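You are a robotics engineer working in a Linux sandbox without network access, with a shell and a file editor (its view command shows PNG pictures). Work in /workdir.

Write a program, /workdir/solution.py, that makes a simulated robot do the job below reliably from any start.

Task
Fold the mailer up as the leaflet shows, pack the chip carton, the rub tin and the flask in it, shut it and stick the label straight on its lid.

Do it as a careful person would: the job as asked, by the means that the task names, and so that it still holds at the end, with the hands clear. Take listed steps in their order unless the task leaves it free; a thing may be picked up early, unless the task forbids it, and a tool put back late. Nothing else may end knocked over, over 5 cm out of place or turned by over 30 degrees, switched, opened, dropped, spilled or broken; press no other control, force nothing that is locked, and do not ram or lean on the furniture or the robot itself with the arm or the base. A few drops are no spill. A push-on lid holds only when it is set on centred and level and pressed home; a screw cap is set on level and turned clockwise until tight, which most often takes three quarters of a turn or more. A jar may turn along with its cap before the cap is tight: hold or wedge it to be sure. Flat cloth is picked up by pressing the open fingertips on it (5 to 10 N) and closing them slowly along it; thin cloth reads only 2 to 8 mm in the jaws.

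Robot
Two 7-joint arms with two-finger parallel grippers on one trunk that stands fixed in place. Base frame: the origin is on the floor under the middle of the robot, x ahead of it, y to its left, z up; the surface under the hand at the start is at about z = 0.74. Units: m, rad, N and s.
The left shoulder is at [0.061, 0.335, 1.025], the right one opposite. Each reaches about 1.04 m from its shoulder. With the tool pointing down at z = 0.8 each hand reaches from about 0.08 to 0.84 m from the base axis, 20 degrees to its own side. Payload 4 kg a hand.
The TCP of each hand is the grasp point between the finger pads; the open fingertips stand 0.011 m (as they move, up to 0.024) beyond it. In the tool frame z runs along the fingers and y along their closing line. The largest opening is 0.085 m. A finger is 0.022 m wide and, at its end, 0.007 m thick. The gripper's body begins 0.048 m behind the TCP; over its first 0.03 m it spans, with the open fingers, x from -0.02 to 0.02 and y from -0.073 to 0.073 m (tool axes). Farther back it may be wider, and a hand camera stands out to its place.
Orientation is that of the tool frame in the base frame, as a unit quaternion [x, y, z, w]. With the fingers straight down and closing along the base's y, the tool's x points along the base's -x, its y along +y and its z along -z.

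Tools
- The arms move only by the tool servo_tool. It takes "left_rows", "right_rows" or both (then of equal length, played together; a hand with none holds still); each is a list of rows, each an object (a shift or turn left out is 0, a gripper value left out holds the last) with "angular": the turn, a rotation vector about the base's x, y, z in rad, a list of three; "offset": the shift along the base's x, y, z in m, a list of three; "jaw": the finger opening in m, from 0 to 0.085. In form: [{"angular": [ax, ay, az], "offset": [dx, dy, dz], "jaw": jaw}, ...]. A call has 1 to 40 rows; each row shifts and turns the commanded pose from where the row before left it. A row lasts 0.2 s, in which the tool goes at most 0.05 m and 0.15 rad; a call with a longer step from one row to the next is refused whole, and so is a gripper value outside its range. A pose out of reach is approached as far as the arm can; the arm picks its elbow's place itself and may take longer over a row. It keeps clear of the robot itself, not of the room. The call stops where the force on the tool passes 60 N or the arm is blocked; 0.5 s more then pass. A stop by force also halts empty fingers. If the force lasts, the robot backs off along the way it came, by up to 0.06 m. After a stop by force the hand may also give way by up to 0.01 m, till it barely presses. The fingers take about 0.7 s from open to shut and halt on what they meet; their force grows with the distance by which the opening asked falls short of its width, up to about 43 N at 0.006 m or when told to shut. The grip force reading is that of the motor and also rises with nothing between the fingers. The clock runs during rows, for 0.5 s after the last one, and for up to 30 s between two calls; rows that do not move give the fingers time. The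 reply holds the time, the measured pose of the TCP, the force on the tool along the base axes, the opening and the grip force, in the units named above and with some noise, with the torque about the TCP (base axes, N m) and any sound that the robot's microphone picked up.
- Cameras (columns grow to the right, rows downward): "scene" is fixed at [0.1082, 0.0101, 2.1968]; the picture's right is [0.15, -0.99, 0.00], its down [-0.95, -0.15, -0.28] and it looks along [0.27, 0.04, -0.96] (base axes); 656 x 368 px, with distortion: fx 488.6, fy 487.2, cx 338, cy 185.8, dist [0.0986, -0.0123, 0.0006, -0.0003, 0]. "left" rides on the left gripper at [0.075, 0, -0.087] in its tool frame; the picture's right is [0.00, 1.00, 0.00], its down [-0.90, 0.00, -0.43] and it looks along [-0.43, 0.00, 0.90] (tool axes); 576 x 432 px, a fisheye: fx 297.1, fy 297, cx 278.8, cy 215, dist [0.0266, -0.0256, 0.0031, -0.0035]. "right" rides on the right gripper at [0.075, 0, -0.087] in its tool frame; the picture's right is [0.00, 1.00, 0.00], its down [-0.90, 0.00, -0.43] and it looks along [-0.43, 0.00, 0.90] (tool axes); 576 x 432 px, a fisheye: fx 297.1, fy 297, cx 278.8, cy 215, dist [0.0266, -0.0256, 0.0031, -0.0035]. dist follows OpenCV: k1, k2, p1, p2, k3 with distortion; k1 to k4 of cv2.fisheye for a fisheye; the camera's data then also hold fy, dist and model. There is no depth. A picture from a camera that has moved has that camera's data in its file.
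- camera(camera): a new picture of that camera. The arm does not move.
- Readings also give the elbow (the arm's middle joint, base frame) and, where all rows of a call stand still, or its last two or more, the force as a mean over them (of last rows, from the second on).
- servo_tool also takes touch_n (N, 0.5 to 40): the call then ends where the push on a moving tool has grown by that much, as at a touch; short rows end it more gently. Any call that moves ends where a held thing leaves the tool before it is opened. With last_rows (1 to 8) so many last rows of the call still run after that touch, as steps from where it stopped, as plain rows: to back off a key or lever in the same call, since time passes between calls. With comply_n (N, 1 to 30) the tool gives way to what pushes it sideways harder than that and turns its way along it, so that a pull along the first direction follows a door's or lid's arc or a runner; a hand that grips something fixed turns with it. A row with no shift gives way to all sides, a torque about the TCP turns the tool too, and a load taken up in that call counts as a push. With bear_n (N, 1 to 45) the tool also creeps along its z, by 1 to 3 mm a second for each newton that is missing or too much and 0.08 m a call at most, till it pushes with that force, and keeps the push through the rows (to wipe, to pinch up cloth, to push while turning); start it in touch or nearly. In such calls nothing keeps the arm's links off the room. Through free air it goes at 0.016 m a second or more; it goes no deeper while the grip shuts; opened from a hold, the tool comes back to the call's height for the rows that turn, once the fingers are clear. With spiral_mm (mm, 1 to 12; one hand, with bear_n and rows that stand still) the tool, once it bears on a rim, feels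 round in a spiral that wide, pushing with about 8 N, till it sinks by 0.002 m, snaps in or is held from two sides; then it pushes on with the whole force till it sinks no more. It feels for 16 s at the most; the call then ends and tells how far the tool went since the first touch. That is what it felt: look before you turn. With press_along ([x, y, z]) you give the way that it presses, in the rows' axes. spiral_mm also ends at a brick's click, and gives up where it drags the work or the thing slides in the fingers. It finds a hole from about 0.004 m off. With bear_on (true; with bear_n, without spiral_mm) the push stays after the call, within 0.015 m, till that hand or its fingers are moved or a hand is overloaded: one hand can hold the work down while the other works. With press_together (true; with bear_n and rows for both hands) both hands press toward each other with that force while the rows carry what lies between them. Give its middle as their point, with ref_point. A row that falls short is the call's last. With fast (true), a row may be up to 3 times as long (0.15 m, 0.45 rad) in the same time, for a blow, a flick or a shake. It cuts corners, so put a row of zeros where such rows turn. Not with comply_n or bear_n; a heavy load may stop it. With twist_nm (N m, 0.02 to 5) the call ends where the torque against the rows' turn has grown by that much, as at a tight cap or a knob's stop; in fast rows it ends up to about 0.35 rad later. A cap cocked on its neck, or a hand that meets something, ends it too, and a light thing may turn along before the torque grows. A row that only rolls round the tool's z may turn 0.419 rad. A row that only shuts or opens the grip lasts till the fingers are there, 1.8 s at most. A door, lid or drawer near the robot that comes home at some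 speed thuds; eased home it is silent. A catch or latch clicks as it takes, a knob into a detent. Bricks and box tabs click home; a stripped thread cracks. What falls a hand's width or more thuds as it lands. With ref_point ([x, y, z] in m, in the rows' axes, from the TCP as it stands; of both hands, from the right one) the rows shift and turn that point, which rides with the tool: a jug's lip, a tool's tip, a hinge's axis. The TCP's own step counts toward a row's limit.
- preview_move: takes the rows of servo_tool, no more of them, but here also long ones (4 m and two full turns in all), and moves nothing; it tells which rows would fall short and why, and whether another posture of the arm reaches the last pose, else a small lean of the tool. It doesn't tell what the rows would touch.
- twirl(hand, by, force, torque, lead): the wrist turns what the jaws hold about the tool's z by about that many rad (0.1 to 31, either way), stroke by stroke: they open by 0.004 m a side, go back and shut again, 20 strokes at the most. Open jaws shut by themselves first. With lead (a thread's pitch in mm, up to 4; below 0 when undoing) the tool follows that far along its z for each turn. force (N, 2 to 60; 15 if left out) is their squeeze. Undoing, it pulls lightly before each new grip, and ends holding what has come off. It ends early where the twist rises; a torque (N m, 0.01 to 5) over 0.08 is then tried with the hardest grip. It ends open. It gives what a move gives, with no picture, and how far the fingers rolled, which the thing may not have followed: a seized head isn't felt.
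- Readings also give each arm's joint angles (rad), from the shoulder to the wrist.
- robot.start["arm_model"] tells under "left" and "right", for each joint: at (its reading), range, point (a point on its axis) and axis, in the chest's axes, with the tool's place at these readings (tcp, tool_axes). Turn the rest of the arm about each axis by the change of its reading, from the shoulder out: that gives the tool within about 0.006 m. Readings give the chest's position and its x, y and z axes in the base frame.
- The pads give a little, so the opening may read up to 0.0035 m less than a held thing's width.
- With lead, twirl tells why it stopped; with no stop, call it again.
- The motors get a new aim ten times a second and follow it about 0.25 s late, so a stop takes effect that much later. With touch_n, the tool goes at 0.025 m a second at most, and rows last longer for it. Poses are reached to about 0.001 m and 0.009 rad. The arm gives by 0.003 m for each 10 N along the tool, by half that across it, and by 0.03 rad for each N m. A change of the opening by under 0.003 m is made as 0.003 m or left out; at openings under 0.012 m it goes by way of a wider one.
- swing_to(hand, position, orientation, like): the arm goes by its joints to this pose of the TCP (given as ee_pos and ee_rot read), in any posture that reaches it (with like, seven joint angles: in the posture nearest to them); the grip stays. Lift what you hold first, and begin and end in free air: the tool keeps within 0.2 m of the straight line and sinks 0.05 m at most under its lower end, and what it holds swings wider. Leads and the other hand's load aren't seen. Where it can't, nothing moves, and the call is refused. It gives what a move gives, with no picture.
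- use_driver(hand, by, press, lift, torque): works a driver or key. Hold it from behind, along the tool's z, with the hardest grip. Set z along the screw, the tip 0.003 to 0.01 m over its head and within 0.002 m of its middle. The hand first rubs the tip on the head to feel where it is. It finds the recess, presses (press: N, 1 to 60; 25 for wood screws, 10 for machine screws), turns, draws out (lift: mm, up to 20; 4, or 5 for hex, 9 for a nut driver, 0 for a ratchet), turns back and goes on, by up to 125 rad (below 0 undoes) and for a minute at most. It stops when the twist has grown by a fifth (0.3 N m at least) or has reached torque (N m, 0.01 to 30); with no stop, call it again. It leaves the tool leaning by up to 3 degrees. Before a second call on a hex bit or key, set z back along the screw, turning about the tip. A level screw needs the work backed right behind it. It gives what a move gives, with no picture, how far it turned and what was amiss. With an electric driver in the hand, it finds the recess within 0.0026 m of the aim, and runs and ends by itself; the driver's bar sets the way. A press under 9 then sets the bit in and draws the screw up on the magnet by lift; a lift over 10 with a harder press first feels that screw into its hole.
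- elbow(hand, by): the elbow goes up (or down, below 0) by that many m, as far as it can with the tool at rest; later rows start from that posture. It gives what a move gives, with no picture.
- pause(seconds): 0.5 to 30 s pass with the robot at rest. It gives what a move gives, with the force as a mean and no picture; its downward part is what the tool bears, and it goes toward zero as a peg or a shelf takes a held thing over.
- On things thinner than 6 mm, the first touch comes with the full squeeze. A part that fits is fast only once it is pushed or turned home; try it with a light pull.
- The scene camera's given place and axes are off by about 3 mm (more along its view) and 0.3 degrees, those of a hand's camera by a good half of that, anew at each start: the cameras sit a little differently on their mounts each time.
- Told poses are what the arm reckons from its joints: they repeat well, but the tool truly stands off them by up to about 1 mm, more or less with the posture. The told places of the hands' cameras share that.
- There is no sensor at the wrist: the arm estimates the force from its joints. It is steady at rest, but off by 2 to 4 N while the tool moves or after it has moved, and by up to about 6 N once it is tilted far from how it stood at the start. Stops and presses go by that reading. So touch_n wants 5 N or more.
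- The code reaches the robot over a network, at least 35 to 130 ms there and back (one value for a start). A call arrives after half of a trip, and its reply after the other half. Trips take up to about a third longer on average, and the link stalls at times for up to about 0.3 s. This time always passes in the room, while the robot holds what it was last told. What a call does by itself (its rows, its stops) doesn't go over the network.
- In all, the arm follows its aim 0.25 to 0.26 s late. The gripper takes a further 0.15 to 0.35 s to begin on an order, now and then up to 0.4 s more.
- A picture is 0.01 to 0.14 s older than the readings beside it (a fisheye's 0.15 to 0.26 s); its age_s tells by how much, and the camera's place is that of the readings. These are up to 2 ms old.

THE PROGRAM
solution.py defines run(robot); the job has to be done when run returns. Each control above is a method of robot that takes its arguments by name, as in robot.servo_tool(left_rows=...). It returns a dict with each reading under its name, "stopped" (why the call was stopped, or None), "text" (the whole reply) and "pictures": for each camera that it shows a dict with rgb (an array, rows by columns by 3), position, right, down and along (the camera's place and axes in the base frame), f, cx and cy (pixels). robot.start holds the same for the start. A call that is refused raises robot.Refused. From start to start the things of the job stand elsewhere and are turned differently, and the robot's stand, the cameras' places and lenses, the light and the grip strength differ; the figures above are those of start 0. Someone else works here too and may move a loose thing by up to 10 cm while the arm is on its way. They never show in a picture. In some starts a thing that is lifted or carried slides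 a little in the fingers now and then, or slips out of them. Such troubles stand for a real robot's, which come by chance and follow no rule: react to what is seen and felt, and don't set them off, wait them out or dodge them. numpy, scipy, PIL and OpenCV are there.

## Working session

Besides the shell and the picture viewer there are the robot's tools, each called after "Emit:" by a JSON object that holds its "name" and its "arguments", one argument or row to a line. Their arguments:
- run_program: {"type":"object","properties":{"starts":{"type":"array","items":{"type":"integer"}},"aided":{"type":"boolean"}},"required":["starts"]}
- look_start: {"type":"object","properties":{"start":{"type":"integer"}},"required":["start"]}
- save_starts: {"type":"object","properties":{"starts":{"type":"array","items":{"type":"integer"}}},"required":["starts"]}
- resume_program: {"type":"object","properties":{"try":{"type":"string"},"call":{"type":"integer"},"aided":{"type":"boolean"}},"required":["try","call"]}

Start 0 reads:
time: 0.0
left_ee_pos: [0.4071, 0.4225, 1.083]
left_ee_rot: [0.0, 1.0, 0.0, 0.001]
left_contact_force: [0.0, 0.0, 0.0]
left_torque: [0.0, 0.0, 0.0]
left_opening: 0.0851
left_gripper_force: 0.0
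left_joint angles: [0.141, 0.113, 0.463, 1.628, -0.052, 1.412, -2.813]
left_elbow: [0.111, 0.329, 1.4431]
right_ee_pos: [0.375, 0.0325, 1.0055]
right_ee_rot: [0.001, 1.0, 0.0, 0.0]
right_contact_force: [0.0, 0.0, 0.0]
right_torque: [0.0, 0.0, 0.0]
right_opening: 0.0851
right_gripper_force: 0.1
right_joint angles: [0.845, 0.44, -0.01, 1.424, 0.003, 1.278, 2.285]
right_elbow: [0.1833, -0.2001, 1.4058]
chest position: [-0.0, -0.0001, 1.0249]
chest axes: [[1.0, 0.0, 0.0], [0.0, 1.0, 0.0], [0.0, 0.0, 1.0]]
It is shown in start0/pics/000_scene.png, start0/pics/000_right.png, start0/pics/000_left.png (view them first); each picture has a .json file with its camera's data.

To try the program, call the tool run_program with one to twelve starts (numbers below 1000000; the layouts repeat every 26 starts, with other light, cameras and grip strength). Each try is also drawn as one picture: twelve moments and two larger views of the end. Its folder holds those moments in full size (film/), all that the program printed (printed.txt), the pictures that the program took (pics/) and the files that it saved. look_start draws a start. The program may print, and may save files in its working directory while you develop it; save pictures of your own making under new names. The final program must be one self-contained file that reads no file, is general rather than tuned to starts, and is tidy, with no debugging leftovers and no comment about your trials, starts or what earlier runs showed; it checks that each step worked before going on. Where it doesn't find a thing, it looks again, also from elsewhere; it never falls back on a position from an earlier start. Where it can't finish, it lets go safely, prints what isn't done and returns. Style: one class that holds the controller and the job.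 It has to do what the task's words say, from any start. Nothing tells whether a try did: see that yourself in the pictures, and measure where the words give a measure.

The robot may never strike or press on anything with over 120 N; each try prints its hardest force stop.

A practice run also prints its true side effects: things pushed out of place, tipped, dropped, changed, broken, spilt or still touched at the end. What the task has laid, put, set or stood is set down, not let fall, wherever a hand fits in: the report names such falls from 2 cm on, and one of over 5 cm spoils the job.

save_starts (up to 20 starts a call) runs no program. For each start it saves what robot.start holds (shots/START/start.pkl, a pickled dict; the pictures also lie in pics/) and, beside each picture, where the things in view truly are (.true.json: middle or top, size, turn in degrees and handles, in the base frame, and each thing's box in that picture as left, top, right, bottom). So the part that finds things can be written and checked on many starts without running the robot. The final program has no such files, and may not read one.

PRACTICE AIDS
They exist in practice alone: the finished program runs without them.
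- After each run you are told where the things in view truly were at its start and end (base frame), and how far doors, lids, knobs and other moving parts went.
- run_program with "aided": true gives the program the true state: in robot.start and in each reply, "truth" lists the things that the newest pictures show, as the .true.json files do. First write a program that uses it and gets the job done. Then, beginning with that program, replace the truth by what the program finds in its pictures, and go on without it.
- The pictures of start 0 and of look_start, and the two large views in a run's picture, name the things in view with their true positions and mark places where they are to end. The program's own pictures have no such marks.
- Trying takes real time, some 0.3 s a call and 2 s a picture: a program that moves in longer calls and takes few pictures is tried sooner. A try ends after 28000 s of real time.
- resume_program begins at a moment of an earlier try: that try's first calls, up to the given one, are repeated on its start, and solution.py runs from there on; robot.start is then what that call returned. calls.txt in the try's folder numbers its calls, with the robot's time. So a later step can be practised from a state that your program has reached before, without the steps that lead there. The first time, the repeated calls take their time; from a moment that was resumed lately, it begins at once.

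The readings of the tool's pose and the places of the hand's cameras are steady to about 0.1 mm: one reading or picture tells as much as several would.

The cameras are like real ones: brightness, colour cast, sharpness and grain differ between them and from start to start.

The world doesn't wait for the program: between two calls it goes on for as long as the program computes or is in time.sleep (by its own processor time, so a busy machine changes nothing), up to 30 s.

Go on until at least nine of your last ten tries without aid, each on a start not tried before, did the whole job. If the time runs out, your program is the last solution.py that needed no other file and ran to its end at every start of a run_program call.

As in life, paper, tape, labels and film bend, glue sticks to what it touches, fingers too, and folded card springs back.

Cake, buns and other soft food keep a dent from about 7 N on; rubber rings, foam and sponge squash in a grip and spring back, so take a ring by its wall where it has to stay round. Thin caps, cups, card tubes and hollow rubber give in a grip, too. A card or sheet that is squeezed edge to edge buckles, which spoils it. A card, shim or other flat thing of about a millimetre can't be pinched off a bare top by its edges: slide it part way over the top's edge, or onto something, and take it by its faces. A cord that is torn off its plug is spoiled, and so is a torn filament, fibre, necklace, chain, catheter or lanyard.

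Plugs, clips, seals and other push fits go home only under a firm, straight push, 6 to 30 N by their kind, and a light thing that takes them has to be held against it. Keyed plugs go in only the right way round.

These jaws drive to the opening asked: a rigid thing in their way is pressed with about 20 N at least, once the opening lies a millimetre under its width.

```bash
cd /workdir; ls -laR . | head -50; nproc; free -g; python3 -V; python3 -c "import cv2, scipy, numpy; print(cv2.__version__, scipy.__version__, numpy.__version__)"
```

```text
.:
total 16
drwxr-xr-x  4 agent agent 4096 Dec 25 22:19 .
drwxr-xr-x 22 root  root  4096 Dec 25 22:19 ..
drwxr-xr-x  2 agent agent 4096 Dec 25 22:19 pics
drwxr-xr-x  3 agent agent 4096 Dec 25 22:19 start0

./pics:
total 8
drwxr-xr-x 2 agent agent 4096 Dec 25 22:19 .
drwxr-xr-x 4 agent agent 4096 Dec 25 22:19 ..

./start0:
total 12
drwxr-xr-x 3 agent agent 4096 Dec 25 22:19 .
drwxr-xr-x 4 agent agent 4096 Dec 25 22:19 ..
drwxr-xr-x 2 agent agent 4096 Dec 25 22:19 pics

./start0/pics:
total 1044
drwxr-xr-x 2 agent agent   4096 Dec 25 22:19 .
drwxr-xr-x 3 agent agent   4096 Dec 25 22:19 ..
-rw-r--r-- 1 agent agent    272 Jan  1  1970 000_left.json
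-rw-r--r-- 1 agent agent 318558 Jan  1  1970 000_left.png
-rw-r--r-- 1 agent agent    268 Jan  1  1970 000_right.json
-rw-r--r-- 1 agent agent 319142 Jan  1  1970 000_right.png
-rw-r--r-- 1 agent agent    273 Jan  1  1970 000_scene.json
-rw-r--r-- 1 agent agent 406845 Jan  1  1970 000_scene.png
2
               total        used        free      shared  buff/cache   available
Mem:               3           0           3           0           0           3
Swap:              0           0           0
Python 3.13.15
4.12.0 1.16.1 2.3.5
```

View /workdir/start0/pics/000_scene.png

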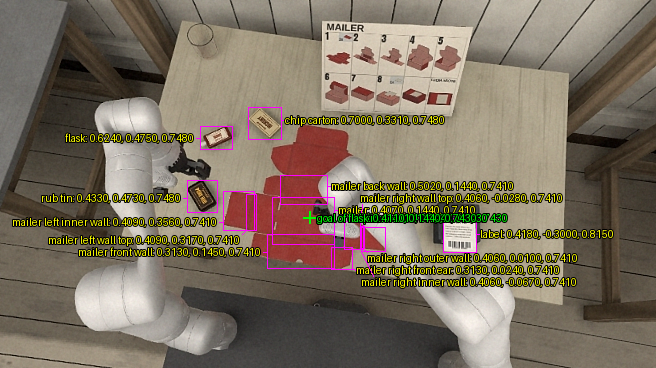

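View /workdir/start0/pics/000_right.png

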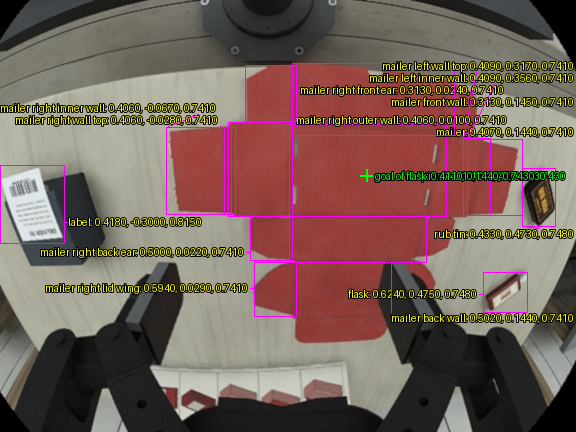

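View /workdir/start0/pics/000_left.png

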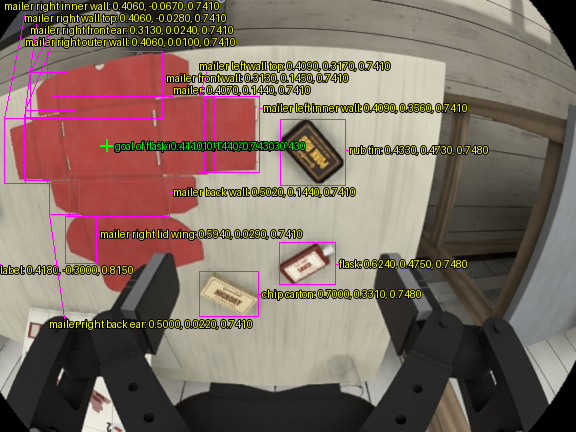

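Emit:
{"name": "save_starts", "arguments": {
  "starts": [0,1,2,3,4,5,6,7,8,9,10,11,12,13,14,15,16,17,18,19]
}}

```text
shots/0: start.pkl, pics/000_scene.true.json, pics/000_right.true.json, pics/000_left.true.json
shots/1: start.pkl, pics/000_scene.true.json, pics/000_right.true.json, pics/000_left.true.json
shots/2: start.pkl, pics/000_scene.true.json, pics/000_right.true.json, pics/000_left.true.json
shots/3: start.pkl, pics/000_scene.true.json, pics/000_right.true.json, pics/000_left.true.json
shots/4: start.pkl, pics/000_scene.true.json, pics/000_right.true.json, pics/000_left.true.json
shots/5: start.pkl, pics/000_scene.true.json, pics/000_right.true.json, pics/000_left.true.json
shots/6: start.pkl, pics/000_scene.true.json, pics/000_right.true.json, pics/000_left.true.json
shots/7: start.pkl, pics/000_scene.true.json, pics/000_right.true.json, pics/000_left.true.json
shots/8: start.pkl, pics/000_scene.true.json, pics/000_right.true.json, pics/000_left.true.json
shots/9: start.pkl, pics/000_scene.true.json, pics/000_right.true.json, pics/000_left.true.json
shots/10: start.pkl, pics/000_scene.true.json, pics/000_right.true.json, pics/000_left.true.json
shots/11: start.pkl, pics/000_scene.true.json, pics/000_right.true.json, pics/000_left.true.json
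shots/12: start.pkl, pics/000_scene.true.json, pics/000_right.true.json, pics/000_left.true.json
shots/13: start.pkl, pics/000_scene.true.json, pics/000_right.true.json, pics/000_left.true.json
shots/14: start.pkl, pics/000_scene.true.json, pics/000_right.true.json, pics/000_left.true.json
shots/15: start.pkl, pics/000_scene.true.json, pics/000_right.true.json, pics/000_left.true.json
shots/16: start.pkl, pics/000_scene.true.json, pics/000_right.true.json, pics/000_left.true.json
shots/17: start.pkl, pics/000_scene.true.json, pics/000_right.true.json, pics/000_left.true.json
shots/18: start.pkl, pics/000_scene.true.json, pics/000_right.true.json, pics/000_left.true.json
shots/19: start.pkl, pics/000_scene.true.json, pics/000_right.true.json, pics/000_left.true.json
```

```bash
cd /workdir; cat start0/pics/*.json; ls -R shots | head -40
```

```text
{"position": [0.3315, 0.4218, 1.1693], "right": [-0.0009, 1.0, -0.0003], "down": [0.9019, 0.0009, 0.4319], "along": [0.4319, 0.0002, -0.9019], "f": 297.1, "cx": 278.8, "cy": 215.0, "fy": 297.0, "dist": [0.0266, -0.0256, 0.0031, -0.0035], "model": "fisheye", "age_s": 0.17}{"position": [0.2995, 0.0328, 1.093], "right": [0.0008, 1.0, 0.0004], "down": [0.9022, -0.001, 0.4313], "along": [0.4313, -0.0, -0.9022], "f": 297.1, "cx": 278.8, "cy": 215.0, "fy": 297.0, "dist": [0.0266, -0.0256, 0.0031, -0.0035], "model": "fisheye", "age_s": 0.229}{"position": [0.1082, 0.0101, 2.1968], "right": [0.152, -0.9884, 0.0], "down": [-0.9498, -0.146, -0.2766], "along": [0.2734, 0.042, -0.961], "f": 488.6, "cx": 338.0, "cy": 185.8, "fy": 487.2, "dist": [0.0986, -0.0123, 0.0006, -0.0003, 0], "model": "radial", "age_s": 0.047}shots:
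0
1
10
11
12
13
14
15
16
17
18
19
2
3
4
5
6
7
8
9

shots/0:
pics
start.pkl

shots/0/pics:
000_left.json
000_left.png
000_left.true.json
000_right.json
000_right.png
000_right.true.json
000_scene.json
000_scene.png
000_scene.true.json

shots/1:
pics
start.pkl
```

Emit:
{"name": "save_starts", "arguments": {
  "starts": [20,21,22,23,24,25]
}}

```text
shots/20: start.pkl, pics/000_scene.true.json, pics/000_right.true.json, pics/000_left.true.json
shots/21: start.pkl, pics/000_scene.true.json, pics/000_right.true.json, pics/000_left.true.json
shots/22: start.pkl, pics/000_scene.true.json, pics/000_right.true.json, pics/000_left.true.json
shots/23: start.pkl, pics/000_scene.true.json, pics/000_right.true.json, pics/000_left.true.json
shots/24: start.pkl, pics/000_scene.true.json, pics/000_right.true.json, pics/000_left.true.json
shots/25: start.pkl, pics/000_scene.true.json, pics/000_right.true.json, pics/000_left.true.json
```

```bash
cd /workdir; cat shots/0/pics/000_scene.true.json; echo; cat shots/0/pics/000_right.true.json; echo; python3 -c "
import pickle
d=pickle.load(open('shots/0/start.pkl','rb'))
for k,v in d.items():
    if k=='pictures':
        for c,p in v.items(): print(c,{a:(b if a!='rgb' else b.shape) for a,b in p.items()})
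    else: print(k,':',v)
"
```

```text
{"time_s": 0.0, "things": [{"name": "mailer", "centre": [0.407, 0.144, 0.741], "size": [0.196, 0.118, 0.003], "yaw": -90.0, "tilt": 0, "foot_top_z": [0.74, 0.743], "box": [272, 197, 334, 244]}, {"name": "chip carton", "centre": [0.7, 0.331, 0.748], "size": [0.095, 0.052, 0.016], "yaw": 56.0, "tilt": 0, "foot_top_z": [0.74, 0.756], "box": [248, 107, 281, 139]}, {"name": "mailer inside", "top": [0.411, 0.144, 0.743], "size": [0.152, 0.091], "yaw": -90.0}, {"name": "rub tin", "centre": [0.433, 0.473, 0.748], "size": [0.091, 0.055, 0.016], "yaw": -138.0, "tilt": 0, "foot_top_z": [0.74, 0.756], "box": [187, 180, 217, 212]}, {"name": "flask", "centre": [0.624, 0.475, 0.748], "size": [0.099, 0.046, 0.016], "yaw": 126.0, "tilt": 0, "foot_top_z": [0.74, 0.756], "box": [200, 126, 232, 149]}, {"name": "label", "centre": [0.418, -0.3, 0.815], "size": [0.092, 0.096, 0.0], "yaw": -84.0, "tilt": 0, "foot_top_z": [0.814, 0.816], "box": [443, 218, 476, 252]}, {"name": "mailer right outer wall", "centre": [0.406, 0.01, 0.741], "moves": "turns", "axis": [-1.0, 0.01, 0.0], "pivot": [0.407, 0.046, 0.741], "now": -0.0, "shut_open": [90.0, 0.0], "box": [344, 221, 363, 249]}, {"name": "mailer right front ear", "centre": [0.313, 0.024, 0.741], "handles": [[0.317, 0.003, 0.741]], "moves": "turns", "axis": [-1.0, 0.01, 0.0], "pivot": [0.311, 0.05, 0.741], "now": -0.0, "shut_open": [90.0, 0.0], "box": [331, 247, 352, 269]}, {"name": "mailer right wall top", "centre": [0.406, -0.028, 0.741], "moves": "turns", "axis": [-1.0, 0.01, 0.0], "pivot": [0.406, -0.025, 0.741], "now": 0.0, "shut_open": [90.0, 0.0], "box": [360, 226, 364, 248]}, {"name": "mailer right inner wall", "centre": [0.406, -0.067, 0.741], "handles": [[0.405, -0.094, 0.741]], "moves": "turns", "axis":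 [-1.0, 0.01, 0.0], "pivot": [0.406, -0.032, 0.741], "now": 0.0, "shut_open": [90.0, 0.0], "box": [361, 227, 385, 251]}, {"name": "mailer right back ear", "centre": [0.5, 0.022, 0.741], "handles": [[0.495, 0.002, 0.741]], "moves": "turns", "axis": [-1.0, 0.01, 0.0], "pivot": [0.502, 0.049, 0.741], "now": 0.0, "shut_open": [90.0, 0.0]}, {"name": "mailer front wall", "centre": [0.313, 0.145, 0.741], "moves": "turns", "axis": [0.01, 1.0, 0.0], "pivot": [0.348, 0.145, 0.741], "now": 0.0, "shut_open": [90.0, 0.0], "box": [267, 234, 334, 268]}, {"name": "mailer back wall", "centre": [0.502, 0.144, 0.741], "moves": "turns", "axis": [-0.01, -1.0, 0.0], "pivot": [0.466, 0.144, 0.741], "now": -0.0, "shut_open": [90.0, 0.0], "box": [280, 175, 327, 204]}, {"name": "mailer right lid wing", "centre": [0.594, 0.029, 0.741], "handles": [[0.605, 0.002, 0.741]], "moves": "turns", "axis": [-1.0, 0.01, 0.0], "pivot": [0.592, 0.056, 0.741], "now": 0.0, "shut_open": [90.0, 0.0]}, {"name": "mailer left inner wall", "centre": [0.409, 0.356, 0.741], "handles": [[0.409, 0.383, 0.741]], "moves": "turns", "axis": [1.0, -0.01, 0.0], "pivot": [0.409, 0.321, 0.741], "now": 0.0, "shut_open": [90.0, 0.0], "box": [223, 191, 254, 230]}, {"name": "mailer left wall top", "centre": [0.409, 0.317, 0.741], "moves": "turns", "axis": [1.0, -0.01, 0.0], "pivot": [0.409, 0.314, 0.741], "now": 0.0, "shut_open": [90.0, 0.0], "box": [246, 194, 256, 230]}]}
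{"time_s": 0.0, "things": [{"name": "mailer", "centre": [0.407, 0.144, 0.741], "size": [0.196, 0.118, 0.003], "yaw": -90.0, "tilt": 0, "foot_top_z": [0.74, 0.743], "box": [289, 124, 446, 216]}, {"name": "chip carton", "centre": [0.7, 0.331, 0.748], "size": [0.095, 0.052, 0.016], "yaw": 56.0, "tilt": 0, "foot_top_z": [0.74, 0.756]}, {"name": "mailer inside", "top": [0.411, 0.144, 0.743], "size": [0.152, 0.091], "yaw": -90.0}, {"name": "rub tin", "centre": [0.433, 0.473, 0.748], "size": [0.091, 0.055, 0.016], "yaw": -138.0, "tilt": 0, "foot_top_z": [0.74, 0.756], "box": [522, 168, 555, 226]}, {"name": "flask", "centre": [0.624, 0.475, 0.748], "size": [0.099, 0.046, 0.016], "yaw": 126.0, "tilt": 0, "foot_top_z": [0.74, 0.756], "box": [483, 272, 527, 312]}, {"name": "label", "centre": [0.418, -0.3, 0.815], "size": [0.092, 0.096, 0.0], "yaw": -84.0, "tilt": 0, "foot_top_z": [0.814, 0.816], "box": [0, 165, 64, 243]}, {"name": "mailer right outer wall", "centre": [0.406, 0.01, 0.741], "moves": "turns", "axis": [-1.0, 0.01, 0.0], "pivot": [0.407, 0.046, 0.741], "now": -0.0, "shut_open": [90.0, 0.0], "box": [228, 122, 292, 216]}, {"name": "mailer right front ear", "centre": [0.313, 0.024, 0.741], "handles": [[0.317, 0.003, 0.741]], "moves": "turns", "axis": [-1.0, 0.01, 0.0], "pivot": [0.311, 0.05, 0.741], "now": -0.0, "shut_open": [90.0, 0.0], "box": [245, 65, 296, 121]}, {"name": "mailer right wall top", "centre": [0.406, -0.028, 0.741], "moves": "turns", "axis": [-1.0, 0.01, 0.0], "pivot": [0.406, -0.025, 0.741], "now": 0.0, "shut_open": [90.0, 0.0], "box": [224, 127, 235, 214]}, {"name": "mailer right inner wall", "centre": [0.406, -0.067, 0.741], "handles": [[0.405, -0.094, 0.741]], "moves": "turns", "axis": [-1.0, 0.01, 0.0], "pivot": [0.406, -0.032, 0.741], "now": 0.0, "shut_open":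 [90.0, 0.0], "box": [166, 127, 231, 214]}, {"name": "mailer right back ear", "centre": [0.5, 0.022, 0.741], "handles": [[0.495, 0.002, 0.741]], "moves": "turns", "axis": [-1.0, 0.01, 0.0], "pivot": [0.502, 0.049, 0.741], "now": 0.0, "shut_open": [90.0, 0.0], "box": [250, 216, 292, 260]}, {"name": "mailer front wall", "centre": [0.313, 0.145, 0.741], "moves": "turns", "axis": [0.01, 1.0, 0.0], "pivot": [0.348, 0.145, 0.741], "now": 0.0, "shut_open": [90.0, 0.0], "box": [292, 63, 454, 135]}, {"name": "mailer back wall", "centre": [0.502, 0.144, 0.741], "moves": "turns", "axis": [-0.01, -1.0, 0.0], "pivot": [0.466, 0.144, 0.741], "now": -0.0, "shut_open": [90.0, 0.0], "box": [289, 216, 426, 262]}, {"name": "mailer right lid wing", "centre": [0.594, 0.029, 0.741], "handles": [[0.605, 0.002, 0.741]], "moves": "turns", "axis": [-1.0, 0.01, 0.0], "pivot": [0.592, 0.056, 0.741], "now": 0.0, "shut_open": [90.0, 0.0], "box": [254, 262, 296, 316]}, {"name": "mailer left inner wall", "centre": [0.409, 0.356, 0.741], "handles": [[0.409, 0.383, 0.741]], "moves": "turns", "axis": [1.0, -0.01, 0.0], "pivot": [0.409, 0.321, 0.741], "now": 0.0, "shut_open": [90.0, 0.0], "box": [467, 139, 522, 215]}, {"name": "mailer left wall top", "centre": [0.409, 0.317, 0.741], "moves": "turns", "axis": [1.0, -0.01, 0.0], "pivot": [0.409, 0.314, 0.741], "now": 0.0, "shut_open": [90.0, 0.0], "box": [463, 138, 490, 215]}]}
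stopped : None
text : time: 0.0
left_ee_pos: [0.4071, 0.4225, 1.083]
left_ee_rot: [0.0, 1.0, 0.0, 0.001]
left_contact_force: [0.0, 0.0, 0.0]
left_torque: [0.0, 0.0, 0.0]
left_opening: 0.0851
left_gripper_force: 0.0
left_joint angles: [0.141, 0.113, 0.463, 1.628, -0.052, 1.412, -2.813]
left_elbow: [0.111, 0.329, 1.4431]
right_ee_pos: [0.375, 0.0325, 1.0055]
right_ee_rot: [0.001, 1.0, 0.0, 0.0]
right_contact_force: [0.0, 0.0, 0.0]
right_torque: [0.0, 0.0, 0.0]
right_opening: 0.0851
right_gripper_force: 0.1
right_joint angles: [0.845, 0.44, -0.01, 1.424, 0.003, 1.278, 2.285]
right_elbow: [0.1833, -0.2001, 1.4058]
chest position: [-0.0, -0.0001, 1.0249]
chest axes: [[1.0, 0.0, 0.0], [0.0, 1.0, 0.0], [0.0, 0.0, 1.0]]
time : 0.0
left_ee_pos : [0.4071, 0.4225, 1.083]
left_ee_rot : [0.0, 1.0, 0.0, 0.001]
left_contact_force : [0.0, 0.0, 0.0]
left_torque : [0.0, 0.0, 0.0]
left_opening : 0.0851
left_gripper_force : 0.0
left_joint angles : [0.141, 0.113, 0.463, 1.628, -0.052, 1.412, -2.813]
left_elbow : [0.111, 0.329, 1.4431]
right_ee_pos : [0.375, 0.0325, 1.0055]
right_ee_rot : [0.001, 1.0, 0.0, 0.0]
right_contact_force : [0.0, 0.0, 0.0]
right_torque : [0.0, 0.0, 0.0]
right_opening : 0.0851
right_gripper_force : 0.1
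right_joint angles : [0.845, 0.44, -0.01, 1.424, 0.003, 1.278, 2.285]
right_elbow : [0.1833, -0.2001, 1.4058]
chest position : [-0.0, -0.0001, 1.0249]
chest axes : [[1.0, 0.0, 0.0], [0.0, 1.0, 0.0], [0.0, 0.0, 1.0]]
scene {'position': array([0.1082, 0.0101, 2.1968]), 'right': array([ 0.152 , -0.9884,  0.    ]), 'down': array([-0.9498, -0.146 , -0.2766]), 'along': array([ 0.2734,  0.042 , -0.961 ]), 'f': 488.6, 'cx': 338.0, 'cy': 185.8, 'fy': 487.2, 'dist': array([ 0.0986, -0.0123,  0.0006, -0.0003,  0.    ]), 'model': 'radial', 'age_s': 0.047, 'rgb': (368, 656, 3)}
right {'position': array([0.2995, 0.0328, 1.093 ]), 'right': array([8.e-04, 1.e+00, 4.e-04]), 'down': array([ 0.9022, -0.001 ,  0.4313]), 'along': array([ 0.4313, -0.    , -0.9022]), 'f': 297.1, 'cx': 278.8, 'cy': 215.0, 'fy': 297.0, 'dist': array([ 0.0266, -0.0256,  0.0031, -0.0035]), 'model': 'fisheye', 'age_s': 0.229, 'rgb': (432, 576, 3)}
left {'position': array([0.3315, 0.4218, 1.1693]), 'right': array([-9.e-04,  1.e+00, -3.e-04]), 'down': array([9.019e-01, 9.000e-04, 4.319e-01]), 'along': array([ 4.319e-01,  2.000e-04, -9.019e-01]), 'f': 297.1, 'cx': 278.8, 'cy': 215.0, 'fy': 297.0, 'dist': array([ 0.0266, -0.0256,  0.0031, -0.0035]), 'model': 'fisheye', 'age_s': 0.17, 'rgb': (432, 576, 3)}
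arm_model : {'left': {'at': [0.14067, 0.1138, 0.46321, 1.62769, -0.05184, 1.41127, -2.81365], 'range': [[-3.05433, 3.05433], [-2.19911, 2.19911], [-3.05433, 3.05433], [0.03491, 2.53073], [-3.05433, 3.05433], [-2.04204, 2.04204], [-3.05433, 3.05433]], 'point': [[0.06, 0.33, -0.1284], [0.0608, 0.3353, 0.0], [0.0853, 0.3383, 0.209], [0.111, 0.3289, 0.4177], [0.3078, 0.3892, 0.3845], [0.4069, 0.4227, 0.3677], [0.4071, 0.4225, 0.2003]], 'axis': [[0.0, 0.0, -1.0], [0.1402, 0.9901, 0.0], [0.1124, -0.0159, 0.9935], [-0.3142, 0.948, 0.0507], [0.9348, 0.3182, -0.158], [-0.3223, 0.9466, -0.0004], [0.001, -0.0001, -1.0]], 'slides': [False, False, False, False, False, False, False], 'tcp': [0.4072, 0.4225, 0.0582], 'tool_axes': [[-1.0, -0.0003, -0.001], [-0.0003, 1.0, -0.0001], [0.001, -0.0001, -1.0]]}, 'right': {'at': [0.84544, 0.43965, -0.0103, 1.42384, 0.00419, 1.27723, 2.28446], 'range': [[-3.05433, 3.05433], [-2.19911, 2.19911], [-3.05433, 3.05433], [0.03491, 2.53073], [-3.05433, 3.05433], [-2.04204, 2.04204], [-3.05433, 3.05433]], 'point': [[0.06, -0.33, -0.1284], [0.064, -0.3336, 0.0], [0.1282, -0.2708, 0.1904], [0.1828, -0.1996, 0.3808], [0.3088, -0.0447, 0.3206], [0.3752, 0.032, 0.2901], [0.3751, 0.0323, 0.1226]], 'axis': [[0.0, 0.0, 1.0], [-0.7482, 0.6634, 0.0], [-0.2824, -0.3185, -0.9049], [-0.7544, 0.6564, 0.0044], [-0.6276, -0.7231, 0.2886], [-0.7552, 0.6555, 0.0004], [-0.0002, -0.0008, 1.0]], 'slides': [False, False, False, False, False, False, False], 'tcp': [0.3751, 0.0324, -0.0194], 'tool_axes': [[-1.0, 0.0012, -0.0002], [0.0012, 1.0, 0.0008], [0.0002, 0.0008, -1.0]]}}
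```

```bash
cd /workdir; python3 -c "
import json,glob
for s in range(26):
    T={}
    for c in ['scene','left','right']:
        for t in json.load(open(f'shots/{s}/pics/000_{c}.true.json'))['things']: T[t['name']]=t
    print(s)
    for n,t in T.items():
        if 'moves' not in t: print('    ',n,t.get('centre',t.get('top')),t['size'],t['yaw'])
"
python3 -c "
from PIL import Image
W=Image.new('RGB',(656*3,368*3))
for k in range(3):
  for i in range(9):
    s=k*9+i
    if s<26: W.paste(Image.open(f'/workdir/shots/{s}/pics/000_scene.png'),(656*(i%3),368*(i//3)))
  W.save(f'/workdir/pics/all{k}.png')
"
```

```text
0
     mailer [0.407, 0.144, 0.741] [0.196, 0.118, 0.003] -90.0
     chip carton [0.7, 0.331, 0.748] [0.095, 0.052, 0.016] 56.0
     mailer inside [0.411, 0.144, 0.743] [0.152, 0.091] -90.0
     rub tin [0.433, 0.473, 0.748] [0.091, 0.055, 0.016] -138.0
     flask [0.624, 0.475, 0.748] [0.099, 0.046, 0.016] 126.0
     label [0.418, -0.3, 0.815] [0.092, 0.096, 0.0] -84.0
1
     mailer [0.512, 0.053, 0.741] [0.196, 0.118, 0.003] -96.0
     chip carton [0.749, 0.39, 0.748] [0.095, 0.052, 0.016] -63.0
     mailer inside [0.516, 0.053, 0.743] [0.152, 0.091] -96.0
     rub tin [0.567, 0.402, 0.748] [0.091, 0.055, 0.016] -135.0
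     flask [0.802, 0.208, 0.748] [0.099, 0.046, 0.016] 166.0
     label [0.659, -0.302, 0.815] [0.092, 0.096, 0.0] -97.0
2
     mailer [0.511, -0.009, 0.741] [0.196, 0.118, 0.003] -83.0
     chip carton [0.718, 0.249, 0.748] [0.095, 0.052, 0.016] -122.0
     mailer inside [0.515, -0.009, 0.743] [0.152, 0.091] -83.0
     rub tin [0.476, 0.434, 0.748] [0.091, 0.055, 0.016] -77.0
     flask [0.698, 0.363, 0.748] [0.099, 0.046, 0.016] 19.0
     label [0.493, -0.425, 0.815] [0.092, 0.096, 0.0] -92.0
     label feeder [0.528, -0.426, 0.777] [0.12, 0.118, 0.075] -92.0
3
     mailer [0.424, -0.049, 0.741] [0.196, 0.118, 0.003] -80.0
     chip carton [0.421, 0.34, 0.748] [0.095, 0.052, 0.016] 123.0
     mailer inside [0.428, -0.048, 0.743] [0.152, 0.091] -80.0
     rub tin [0.753, 0.342, 0.748] [0.091, 0.055, 0.016] -72.0
     flask [0.732, 0.155, 0.748] [0.099, 0.046, 0.016] 161.0
     label [0.606, -0.38, 0.815] [0.092, 0.096, 0.0] -88.0
4
     mailer [0.528, -0.062, 0.741] [0.196, 0.118, 0.003] -130.0
     chip carton [0.697, 0.254, 0.748] [0.095, 0.052, 0.016] -51.0
     mailer inside [0.531, -0.065, 0.743] [0.152, 0.091] -130.0
     rub tin [0.398, 0.31, 0.748] [0.091, 0.055, 0.016] 2.0
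     flask [0.585, 0.297, 0.748] [0.099, 0.046, 0.016] -66.0
     label [0.405, -0.372, 0.815] [0.092, 0.096, 0.0] -86.0
     label feeder [0.439, -0.369, 0.777] [0.12, 0.118, 0.075] -86.0
5
     mailer [0.513, -0.047, 0.741] [0.196, 0.118, 0.003] 46.0
     chip carton [0.777, 0.161, 0.748] [0.095, 0.052, 0.016] -125.0
     mailer inside [0.51, -0.044, 0.743] [0.152, 0.091] 46.0
     rub tin [0.468, 0.283, 0.748] [0.091, 0.055, 0.016] -110.0
     flask [0.592, 0.238, 0.748] [0.099, 0.046, 0.016] 76.0
     label [0.424, -0.419, 0.815] [0.092, 0.096, 0.0] -98.0
     label feeder [0.459, -0.423, 0.777] [0.12, 0.118, 0.075] -98.0
6
     mailer [0.455, 0.067, 0.741] [0.196, 0.118, 0.003] -79.0
     chip carton [0.503, 0.451, 0.748] [0.095, 0.052, 0.016] 164.0
     mailer inside [0.459, 0.068, 0.743] [0.152, 0.091] -79.0
     rub tin [0.376, 0.438, 0.748] [0.091, 0.055, 0.016] 38.0
     flask [0.566, 0.343, 0.748] [0.099, 0.046, 0.016] -32.0
     label [0.492, -0.365, 0.815] [0.092, 0.096, 0.0] -103.0
7
     mailer [0.442, -0.174, 0.741] [0.196, 0.118, 0.003] -111.0
     chip carton [0.55, 0.31, 0.748] [0.095, 0.052, 0.016] 117.0
     mailer inside [0.446, -0.175, 0.743] [0.152, 0.091] -111.0
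     rub tin [0.454, 0.132, 0.748] [0.091, 0.055, 0.016] 119.0
     flask [0.616, 0.154, 0.748] [0.099, 0.046, 0.016] -140.0
     label [0.663, -0.434, 0.815] [0.092, 0.096, 0.0] -125.0
8
     mailer [0.512, 0.032, 0.741] [0.196, 0.118, 0.003] -93.0
     chip carton [0.442, 0.451, 0.748] [0.095, 0.052, 0.016] -140.0
     mailer inside [0.516, 0.032, 0.743] [0.152, 0.091] -93.0
     rub tin [0.571, 0.509, 0.748] [0.091, 0.055, 0.016] 16.0
     flask [0.676, 0.237, 0.748] [0.099, 0.046, 0.016] 16.0
     label [0.459, -0.294, 0.815] [0.092, 0.096, 0.0] -82.0
     label feeder [0.494, -0.289, 0.777] [0.12, 0.118, 0.075] -82.0
9
     mailer [0.371, 0.014, 0.741] [0.196, 0.118, 0.003] -92.0
     chip carton [0.377, 0.425, 0.748] [0.095, 0.052, 0.016] -9.0
     mailer inside [0.375, 0.014, 0.743] [0.152, 0.091] -92.0
     rub tin [0.531, 0.402, 0.748] [0.091, 0.055, 0.016] 166.0
     flask [0.634, 0.226, 0.748] [0.099, 0.046, 0.016] -114.0
     label [0.373, -0.331, 0.815] [0.092, 0.096, 0.0] -89.0
10
     mailer [0.454, 0.075, 0.741] [0.196, 0.118, 0.003] -116.0
     chip carton [0.508, 0.464, 0.748] [0.095, 0.052, 0.016] 92.0
     mailer inside [0.458, 0.073, 0.743] [0.152, 0.091] -116.0
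     rub tin [0.403, 0.467, 0.748] [0.091, 0.055, 0.016] 129.0
     flask [0.606, 0.438, 0.748] [0.099, 0.046, 0.016] -115.0
     label [0.504, -0.267, 0.815] [0.092, 0.096, 0.0] -84.0
11
     mailer [0.462, 0.023, 0.741] [0.196, 0.118, 0.003] -74.0
     chip carton [0.461, 0.544, 0.748] [0.095, 0.052, 0.016] 4.0
     mailer inside [0.466, 0.024, 0.743] [0.152, 0.091] -74.0
     rub tin [0.331, 0.313, 0.748] [0.091, 0.055, 0.016] -78.0
     flask [0.625, 0.29, 0.748] [0.099, 0.046, 0.016] 23.0
     label [0.526, -0.292, 0.815] [0.092, 0.096, 0.0] -117.0
     label feeder [0.557, -0.308, 0.777] [0.12, 0.118, 0.075] -117.0
12
     mailer [0.522, -0.122, 0.741] [0.196, 0.118, 0.003] 128.0
     chip carton [0.414, 0.209, 0.748] [0.095, 0.052, 0.016] 55.0
     mailer inside [0.519, -0.125, 0.743] [0.152, 0.091] 128.0
     rub tin [0.291, 0.163, 0.748] [0.091, 0.055, 0.016] 93.0
     flask [0.604, 0.177, 0.748] [0.099, 0.046, 0.016] 173.0
     label [0.419, -0.484, 0.815] [0.092, 0.096, 0.0] -79.0
     label feeder [0.453, -0.477, 0.777] [0.12, 0.118, 0.075] -79.0
13
     mailer [0.581, -0.172, 0.741] [0.196, 0.118, 0.003] -143.0
     chip carton [0.497, 0.142, 0.748] [0.095, 0.052, 0.016] 32.0
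     mailer inside [0.583, -0.175, 0.743] [0.152, 0.091] -143.0
     rub tin [0.527, 0.393, 0.748] [0.091, 0.055, 0.016] 26.0
     flask [0.659, 0.151, 0.748] [0.099, 0.046, 0.016] 97.0
     label [0.509, -0.504, 0.815] [0.092, 0.096, 0.0] -94.0
     label feeder [0.543, -0.506, 0.777] [0.12, 0.118, 0.075] -94.0
14
     mailer [0.505, 0.007, 0.741] [0.196, 0.118, 0.003] -101.0
     chip carton [0.51, 0.434, 0.748] [0.095, 0.052, 0.016] -110.0
     mailer inside [0.508, 0.007, 0.743] [0.152, 0.091] -101.0
     rub tin [0.697, 0.426, 0.748] [0.091, 0.055, 0.016] -172.0
     flask [0.671, 0.29, 0.748] [0.099, 0.046, 0.016] -45.0
     label [0.66, -0.255, 0.815] [0.092, 0.096, 0.0] -75.0
15
     mailer [0.635, 0.078, 0.741] [0.196, 0.118, 0.003] 91.0
     chip carton [0.542, 0.399, 0.748] [0.095, 0.052, 0.016] 175.0
     mailer inside [0.631, 0.078, 0.743] [0.152, 0.091] 91.0
     rub tin [0.461, 0.301, 0.748] [0.091, 0.055, 0.016] 111.0
     flask [0.789, 0.342, 0.748] [0.099, 0.046, 0.016] -11.0
     label [0.474, -0.415, 0.815] [0.092, 0.096, 0.0] -75.0
16
     mailer [0.449, -0.054, 0.741] [0.196, 0.118, 0.003] -55.0
     chip carton [0.421, 0.408, 0.748] [0.095, 0.052, 0.016] -88.0
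     mailer inside [0.452, -0.052, 0.743] [0.152, 0.091] -55.0
     rub tin [0.314, 0.234, 0.748] [0.091, 0.055, 0.016] 13.0
     flask [0.485, 0.285, 0.748] [0.099, 0.046, 0.016] 155.0
     label [0.426, -0.351, 0.815] [0.092, 0.096, 0.0] -121.0
17
     mailer [0.435, 0.029, 0.741] [0.196, 0.118, 0.003] -86.0
     chip carton [0.531, 0.374, 0.748] [0.095, 0.052, 0.016] 33.0
     mailer inside [0.439, 0.03, 0.743] [0.152, 0.091] -86.0
     rub tin [0.609, 0.51, 0.748] [0.091, 0.055, 0.016] 135.0
     flask [0.698, 0.334, 0.748] [0.099, 0.046, 0.016] 78.0
     label [0.462, -0.363, 0.815] [0.092, 0.096, 0.0] -58.0
18
     mailer [0.491, -0.014, 0.741] [0.196, 0.118, 0.003] -154.0
     chip carton [0.57, 0.257, 0.748] [0.095, 0.052, 0.016] -34.0
     mailer inside [0.492, -0.018, 0.743] [0.152, 0.091] -154.0
     rub tin [0.361, 0.38, 0.748] [0.091, 0.055, 0.016] 68.0
     flask [0.703, 0.245, 0.748] [0.099, 0.046, 0.016] 133.0
     label [0.439, -0.359, 0.815] [0.092, 0.096, 0.0] -82.0
     label feeder [0.473, -0.354, 0.777] [0.12, 0.118, 0.075] -82.0
19
     mailer [0.505, -0.181, 0.741] [0.196, 0.118, 0.003] 64.0
     chip carton [0.424, 0.209, 0.748] [0.095, 0.052, 0.016] -95.0
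     mailer inside [0.501, -0.179, 0.743] [0.152, 0.091] 64.0
     rub tin [0.333, 0.291, 0.748] [0.091, 0.055, 0.016] -93.0
     flask [0.526, 0.316, 0.748] [0.099, 0.046, 0.016] 84.0
     label [0.335, -0.494, 0.815] [0.092, 0.096, 0.0] -77.0
20
     mailer [0.525, 0.121, 0.741] [0.196, 0.118, 0.003] -11.0
     chip carton [0.369, 0.475, 0.748] [0.095, 0.052, 0.016] -160.0
     mailer inside [0.526, 0.125, 0.743] [0.152, 0.091] -11.0
     rub tin [0.362, 0.324, 0.748] [0.091, 0.055, 0.016] 67.0
     flask [0.525, 0.553, 0.748] [0.099, 0.046, 0.016] 104.0
     label [0.551, -0.197, 0.815] [0.092, 0.096, 0.0] -91.0
     label feeder [0.586, -0.198, 0.777] [0.12, 0.118, 0.075] -91.0
21
     mailer [0.418, 0.033, 0.741] [0.196, 0.118, 0.003] -102.0
     chip carton [0.747, 0.308, 0.748] [0.095, 0.052, 0.016] 159.0
     mailer inside [0.422, 0.033, 0.743] [0.152, 0.091] -102.0
     rub tin [0.49, 0.402, 0.748] [0.091, 0.055, 0.016] 150.0
     flask [0.633, 0.218, 0.748] [0.099, 0.046, 0.016] 173.0
     label [0.619, -0.308, 0.815] [0.092, 0.096, 0.0] -125.0
22
     mailer [0.435, 0.08, 0.741] [0.196, 0.118, 0.003] -69.0
     chip carton [0.465, 0.398, 0.748] [0.095, 0.052, 0.016] -160.0
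     mailer inside [0.439, 0.081, 0.743] [0.152, 0.091] -69.0
     rub tin [0.362, 0.528, 0.748] [0.091, 0.055, 0.016] -98.0
     flask [0.65, 0.38, 0.748] [0.099, 0.046, 0.016] -18.0
     label [0.619, -0.288, 0.815] [0.092, 0.096, 0.0] -129.0
23
     mailer [0.699, 0.047, 0.741] [0.196, 0.118, 0.003] 93.0
     chip carton [0.468, 0.3, 0.748] [0.095, 0.052, 0.016] -174.0
     mailer inside [0.695, 0.046, 0.743] [0.152, 0.091] 93.0
     rub tin [0.418, 0.184, 0.748] [0.091, 0.055, 0.016] -128.0
     flask [0.609, 0.376, 0.748] [0.099, 0.046, 0.016] 97.0
     label [0.572, -0.368, 0.815] [0.092, 0.096, 0.0] -78.0
     label feeder [0.606, -0.361, 0.777] [0.12, 0.118, 0.075] -78.0
24
     mailer [0.598, 0.056, 0.741] [0.196, 0.118, 0.003] -169.0
     chip carton [0.763, 0.301, 0.748] [0.095, 0.052, 0.016] 3.0
     mailer inside [0.599, 0.052, 0.743] [0.152, 0.091] -169.0
     rub tin [0.435, 0.408, 0.748] [0.091, 0.055, 0.016] -94.0
     flask [0.548, 0.31, 0.748] [0.099, 0.046, 0.016] 123.0
     label [0.663, -0.365, 0.815] [0.092, 0.096, 0.0] -66.0
25
     mailer [0.513, -0.008, 0.741] [0.196, 0.118, 0.003] -115.0
     chip carton [0.76, 0.327, 0.748] [0.095, 0.052, 0.016] 36.0
     mailer inside [0.517, -0.01, 0.743] [0.152, 0.091] -115.0
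     rub tin [0.513, 0.253, 0.748] [0.091, 0.055, 0.016] -140.0
     flask [0.734, 0.181, 0.748] [0.099, 0.046, 0.016] 92.0
     label [0.664, -0.4, 0.815] [0.092, 0.096, 0.0] -60.0
```

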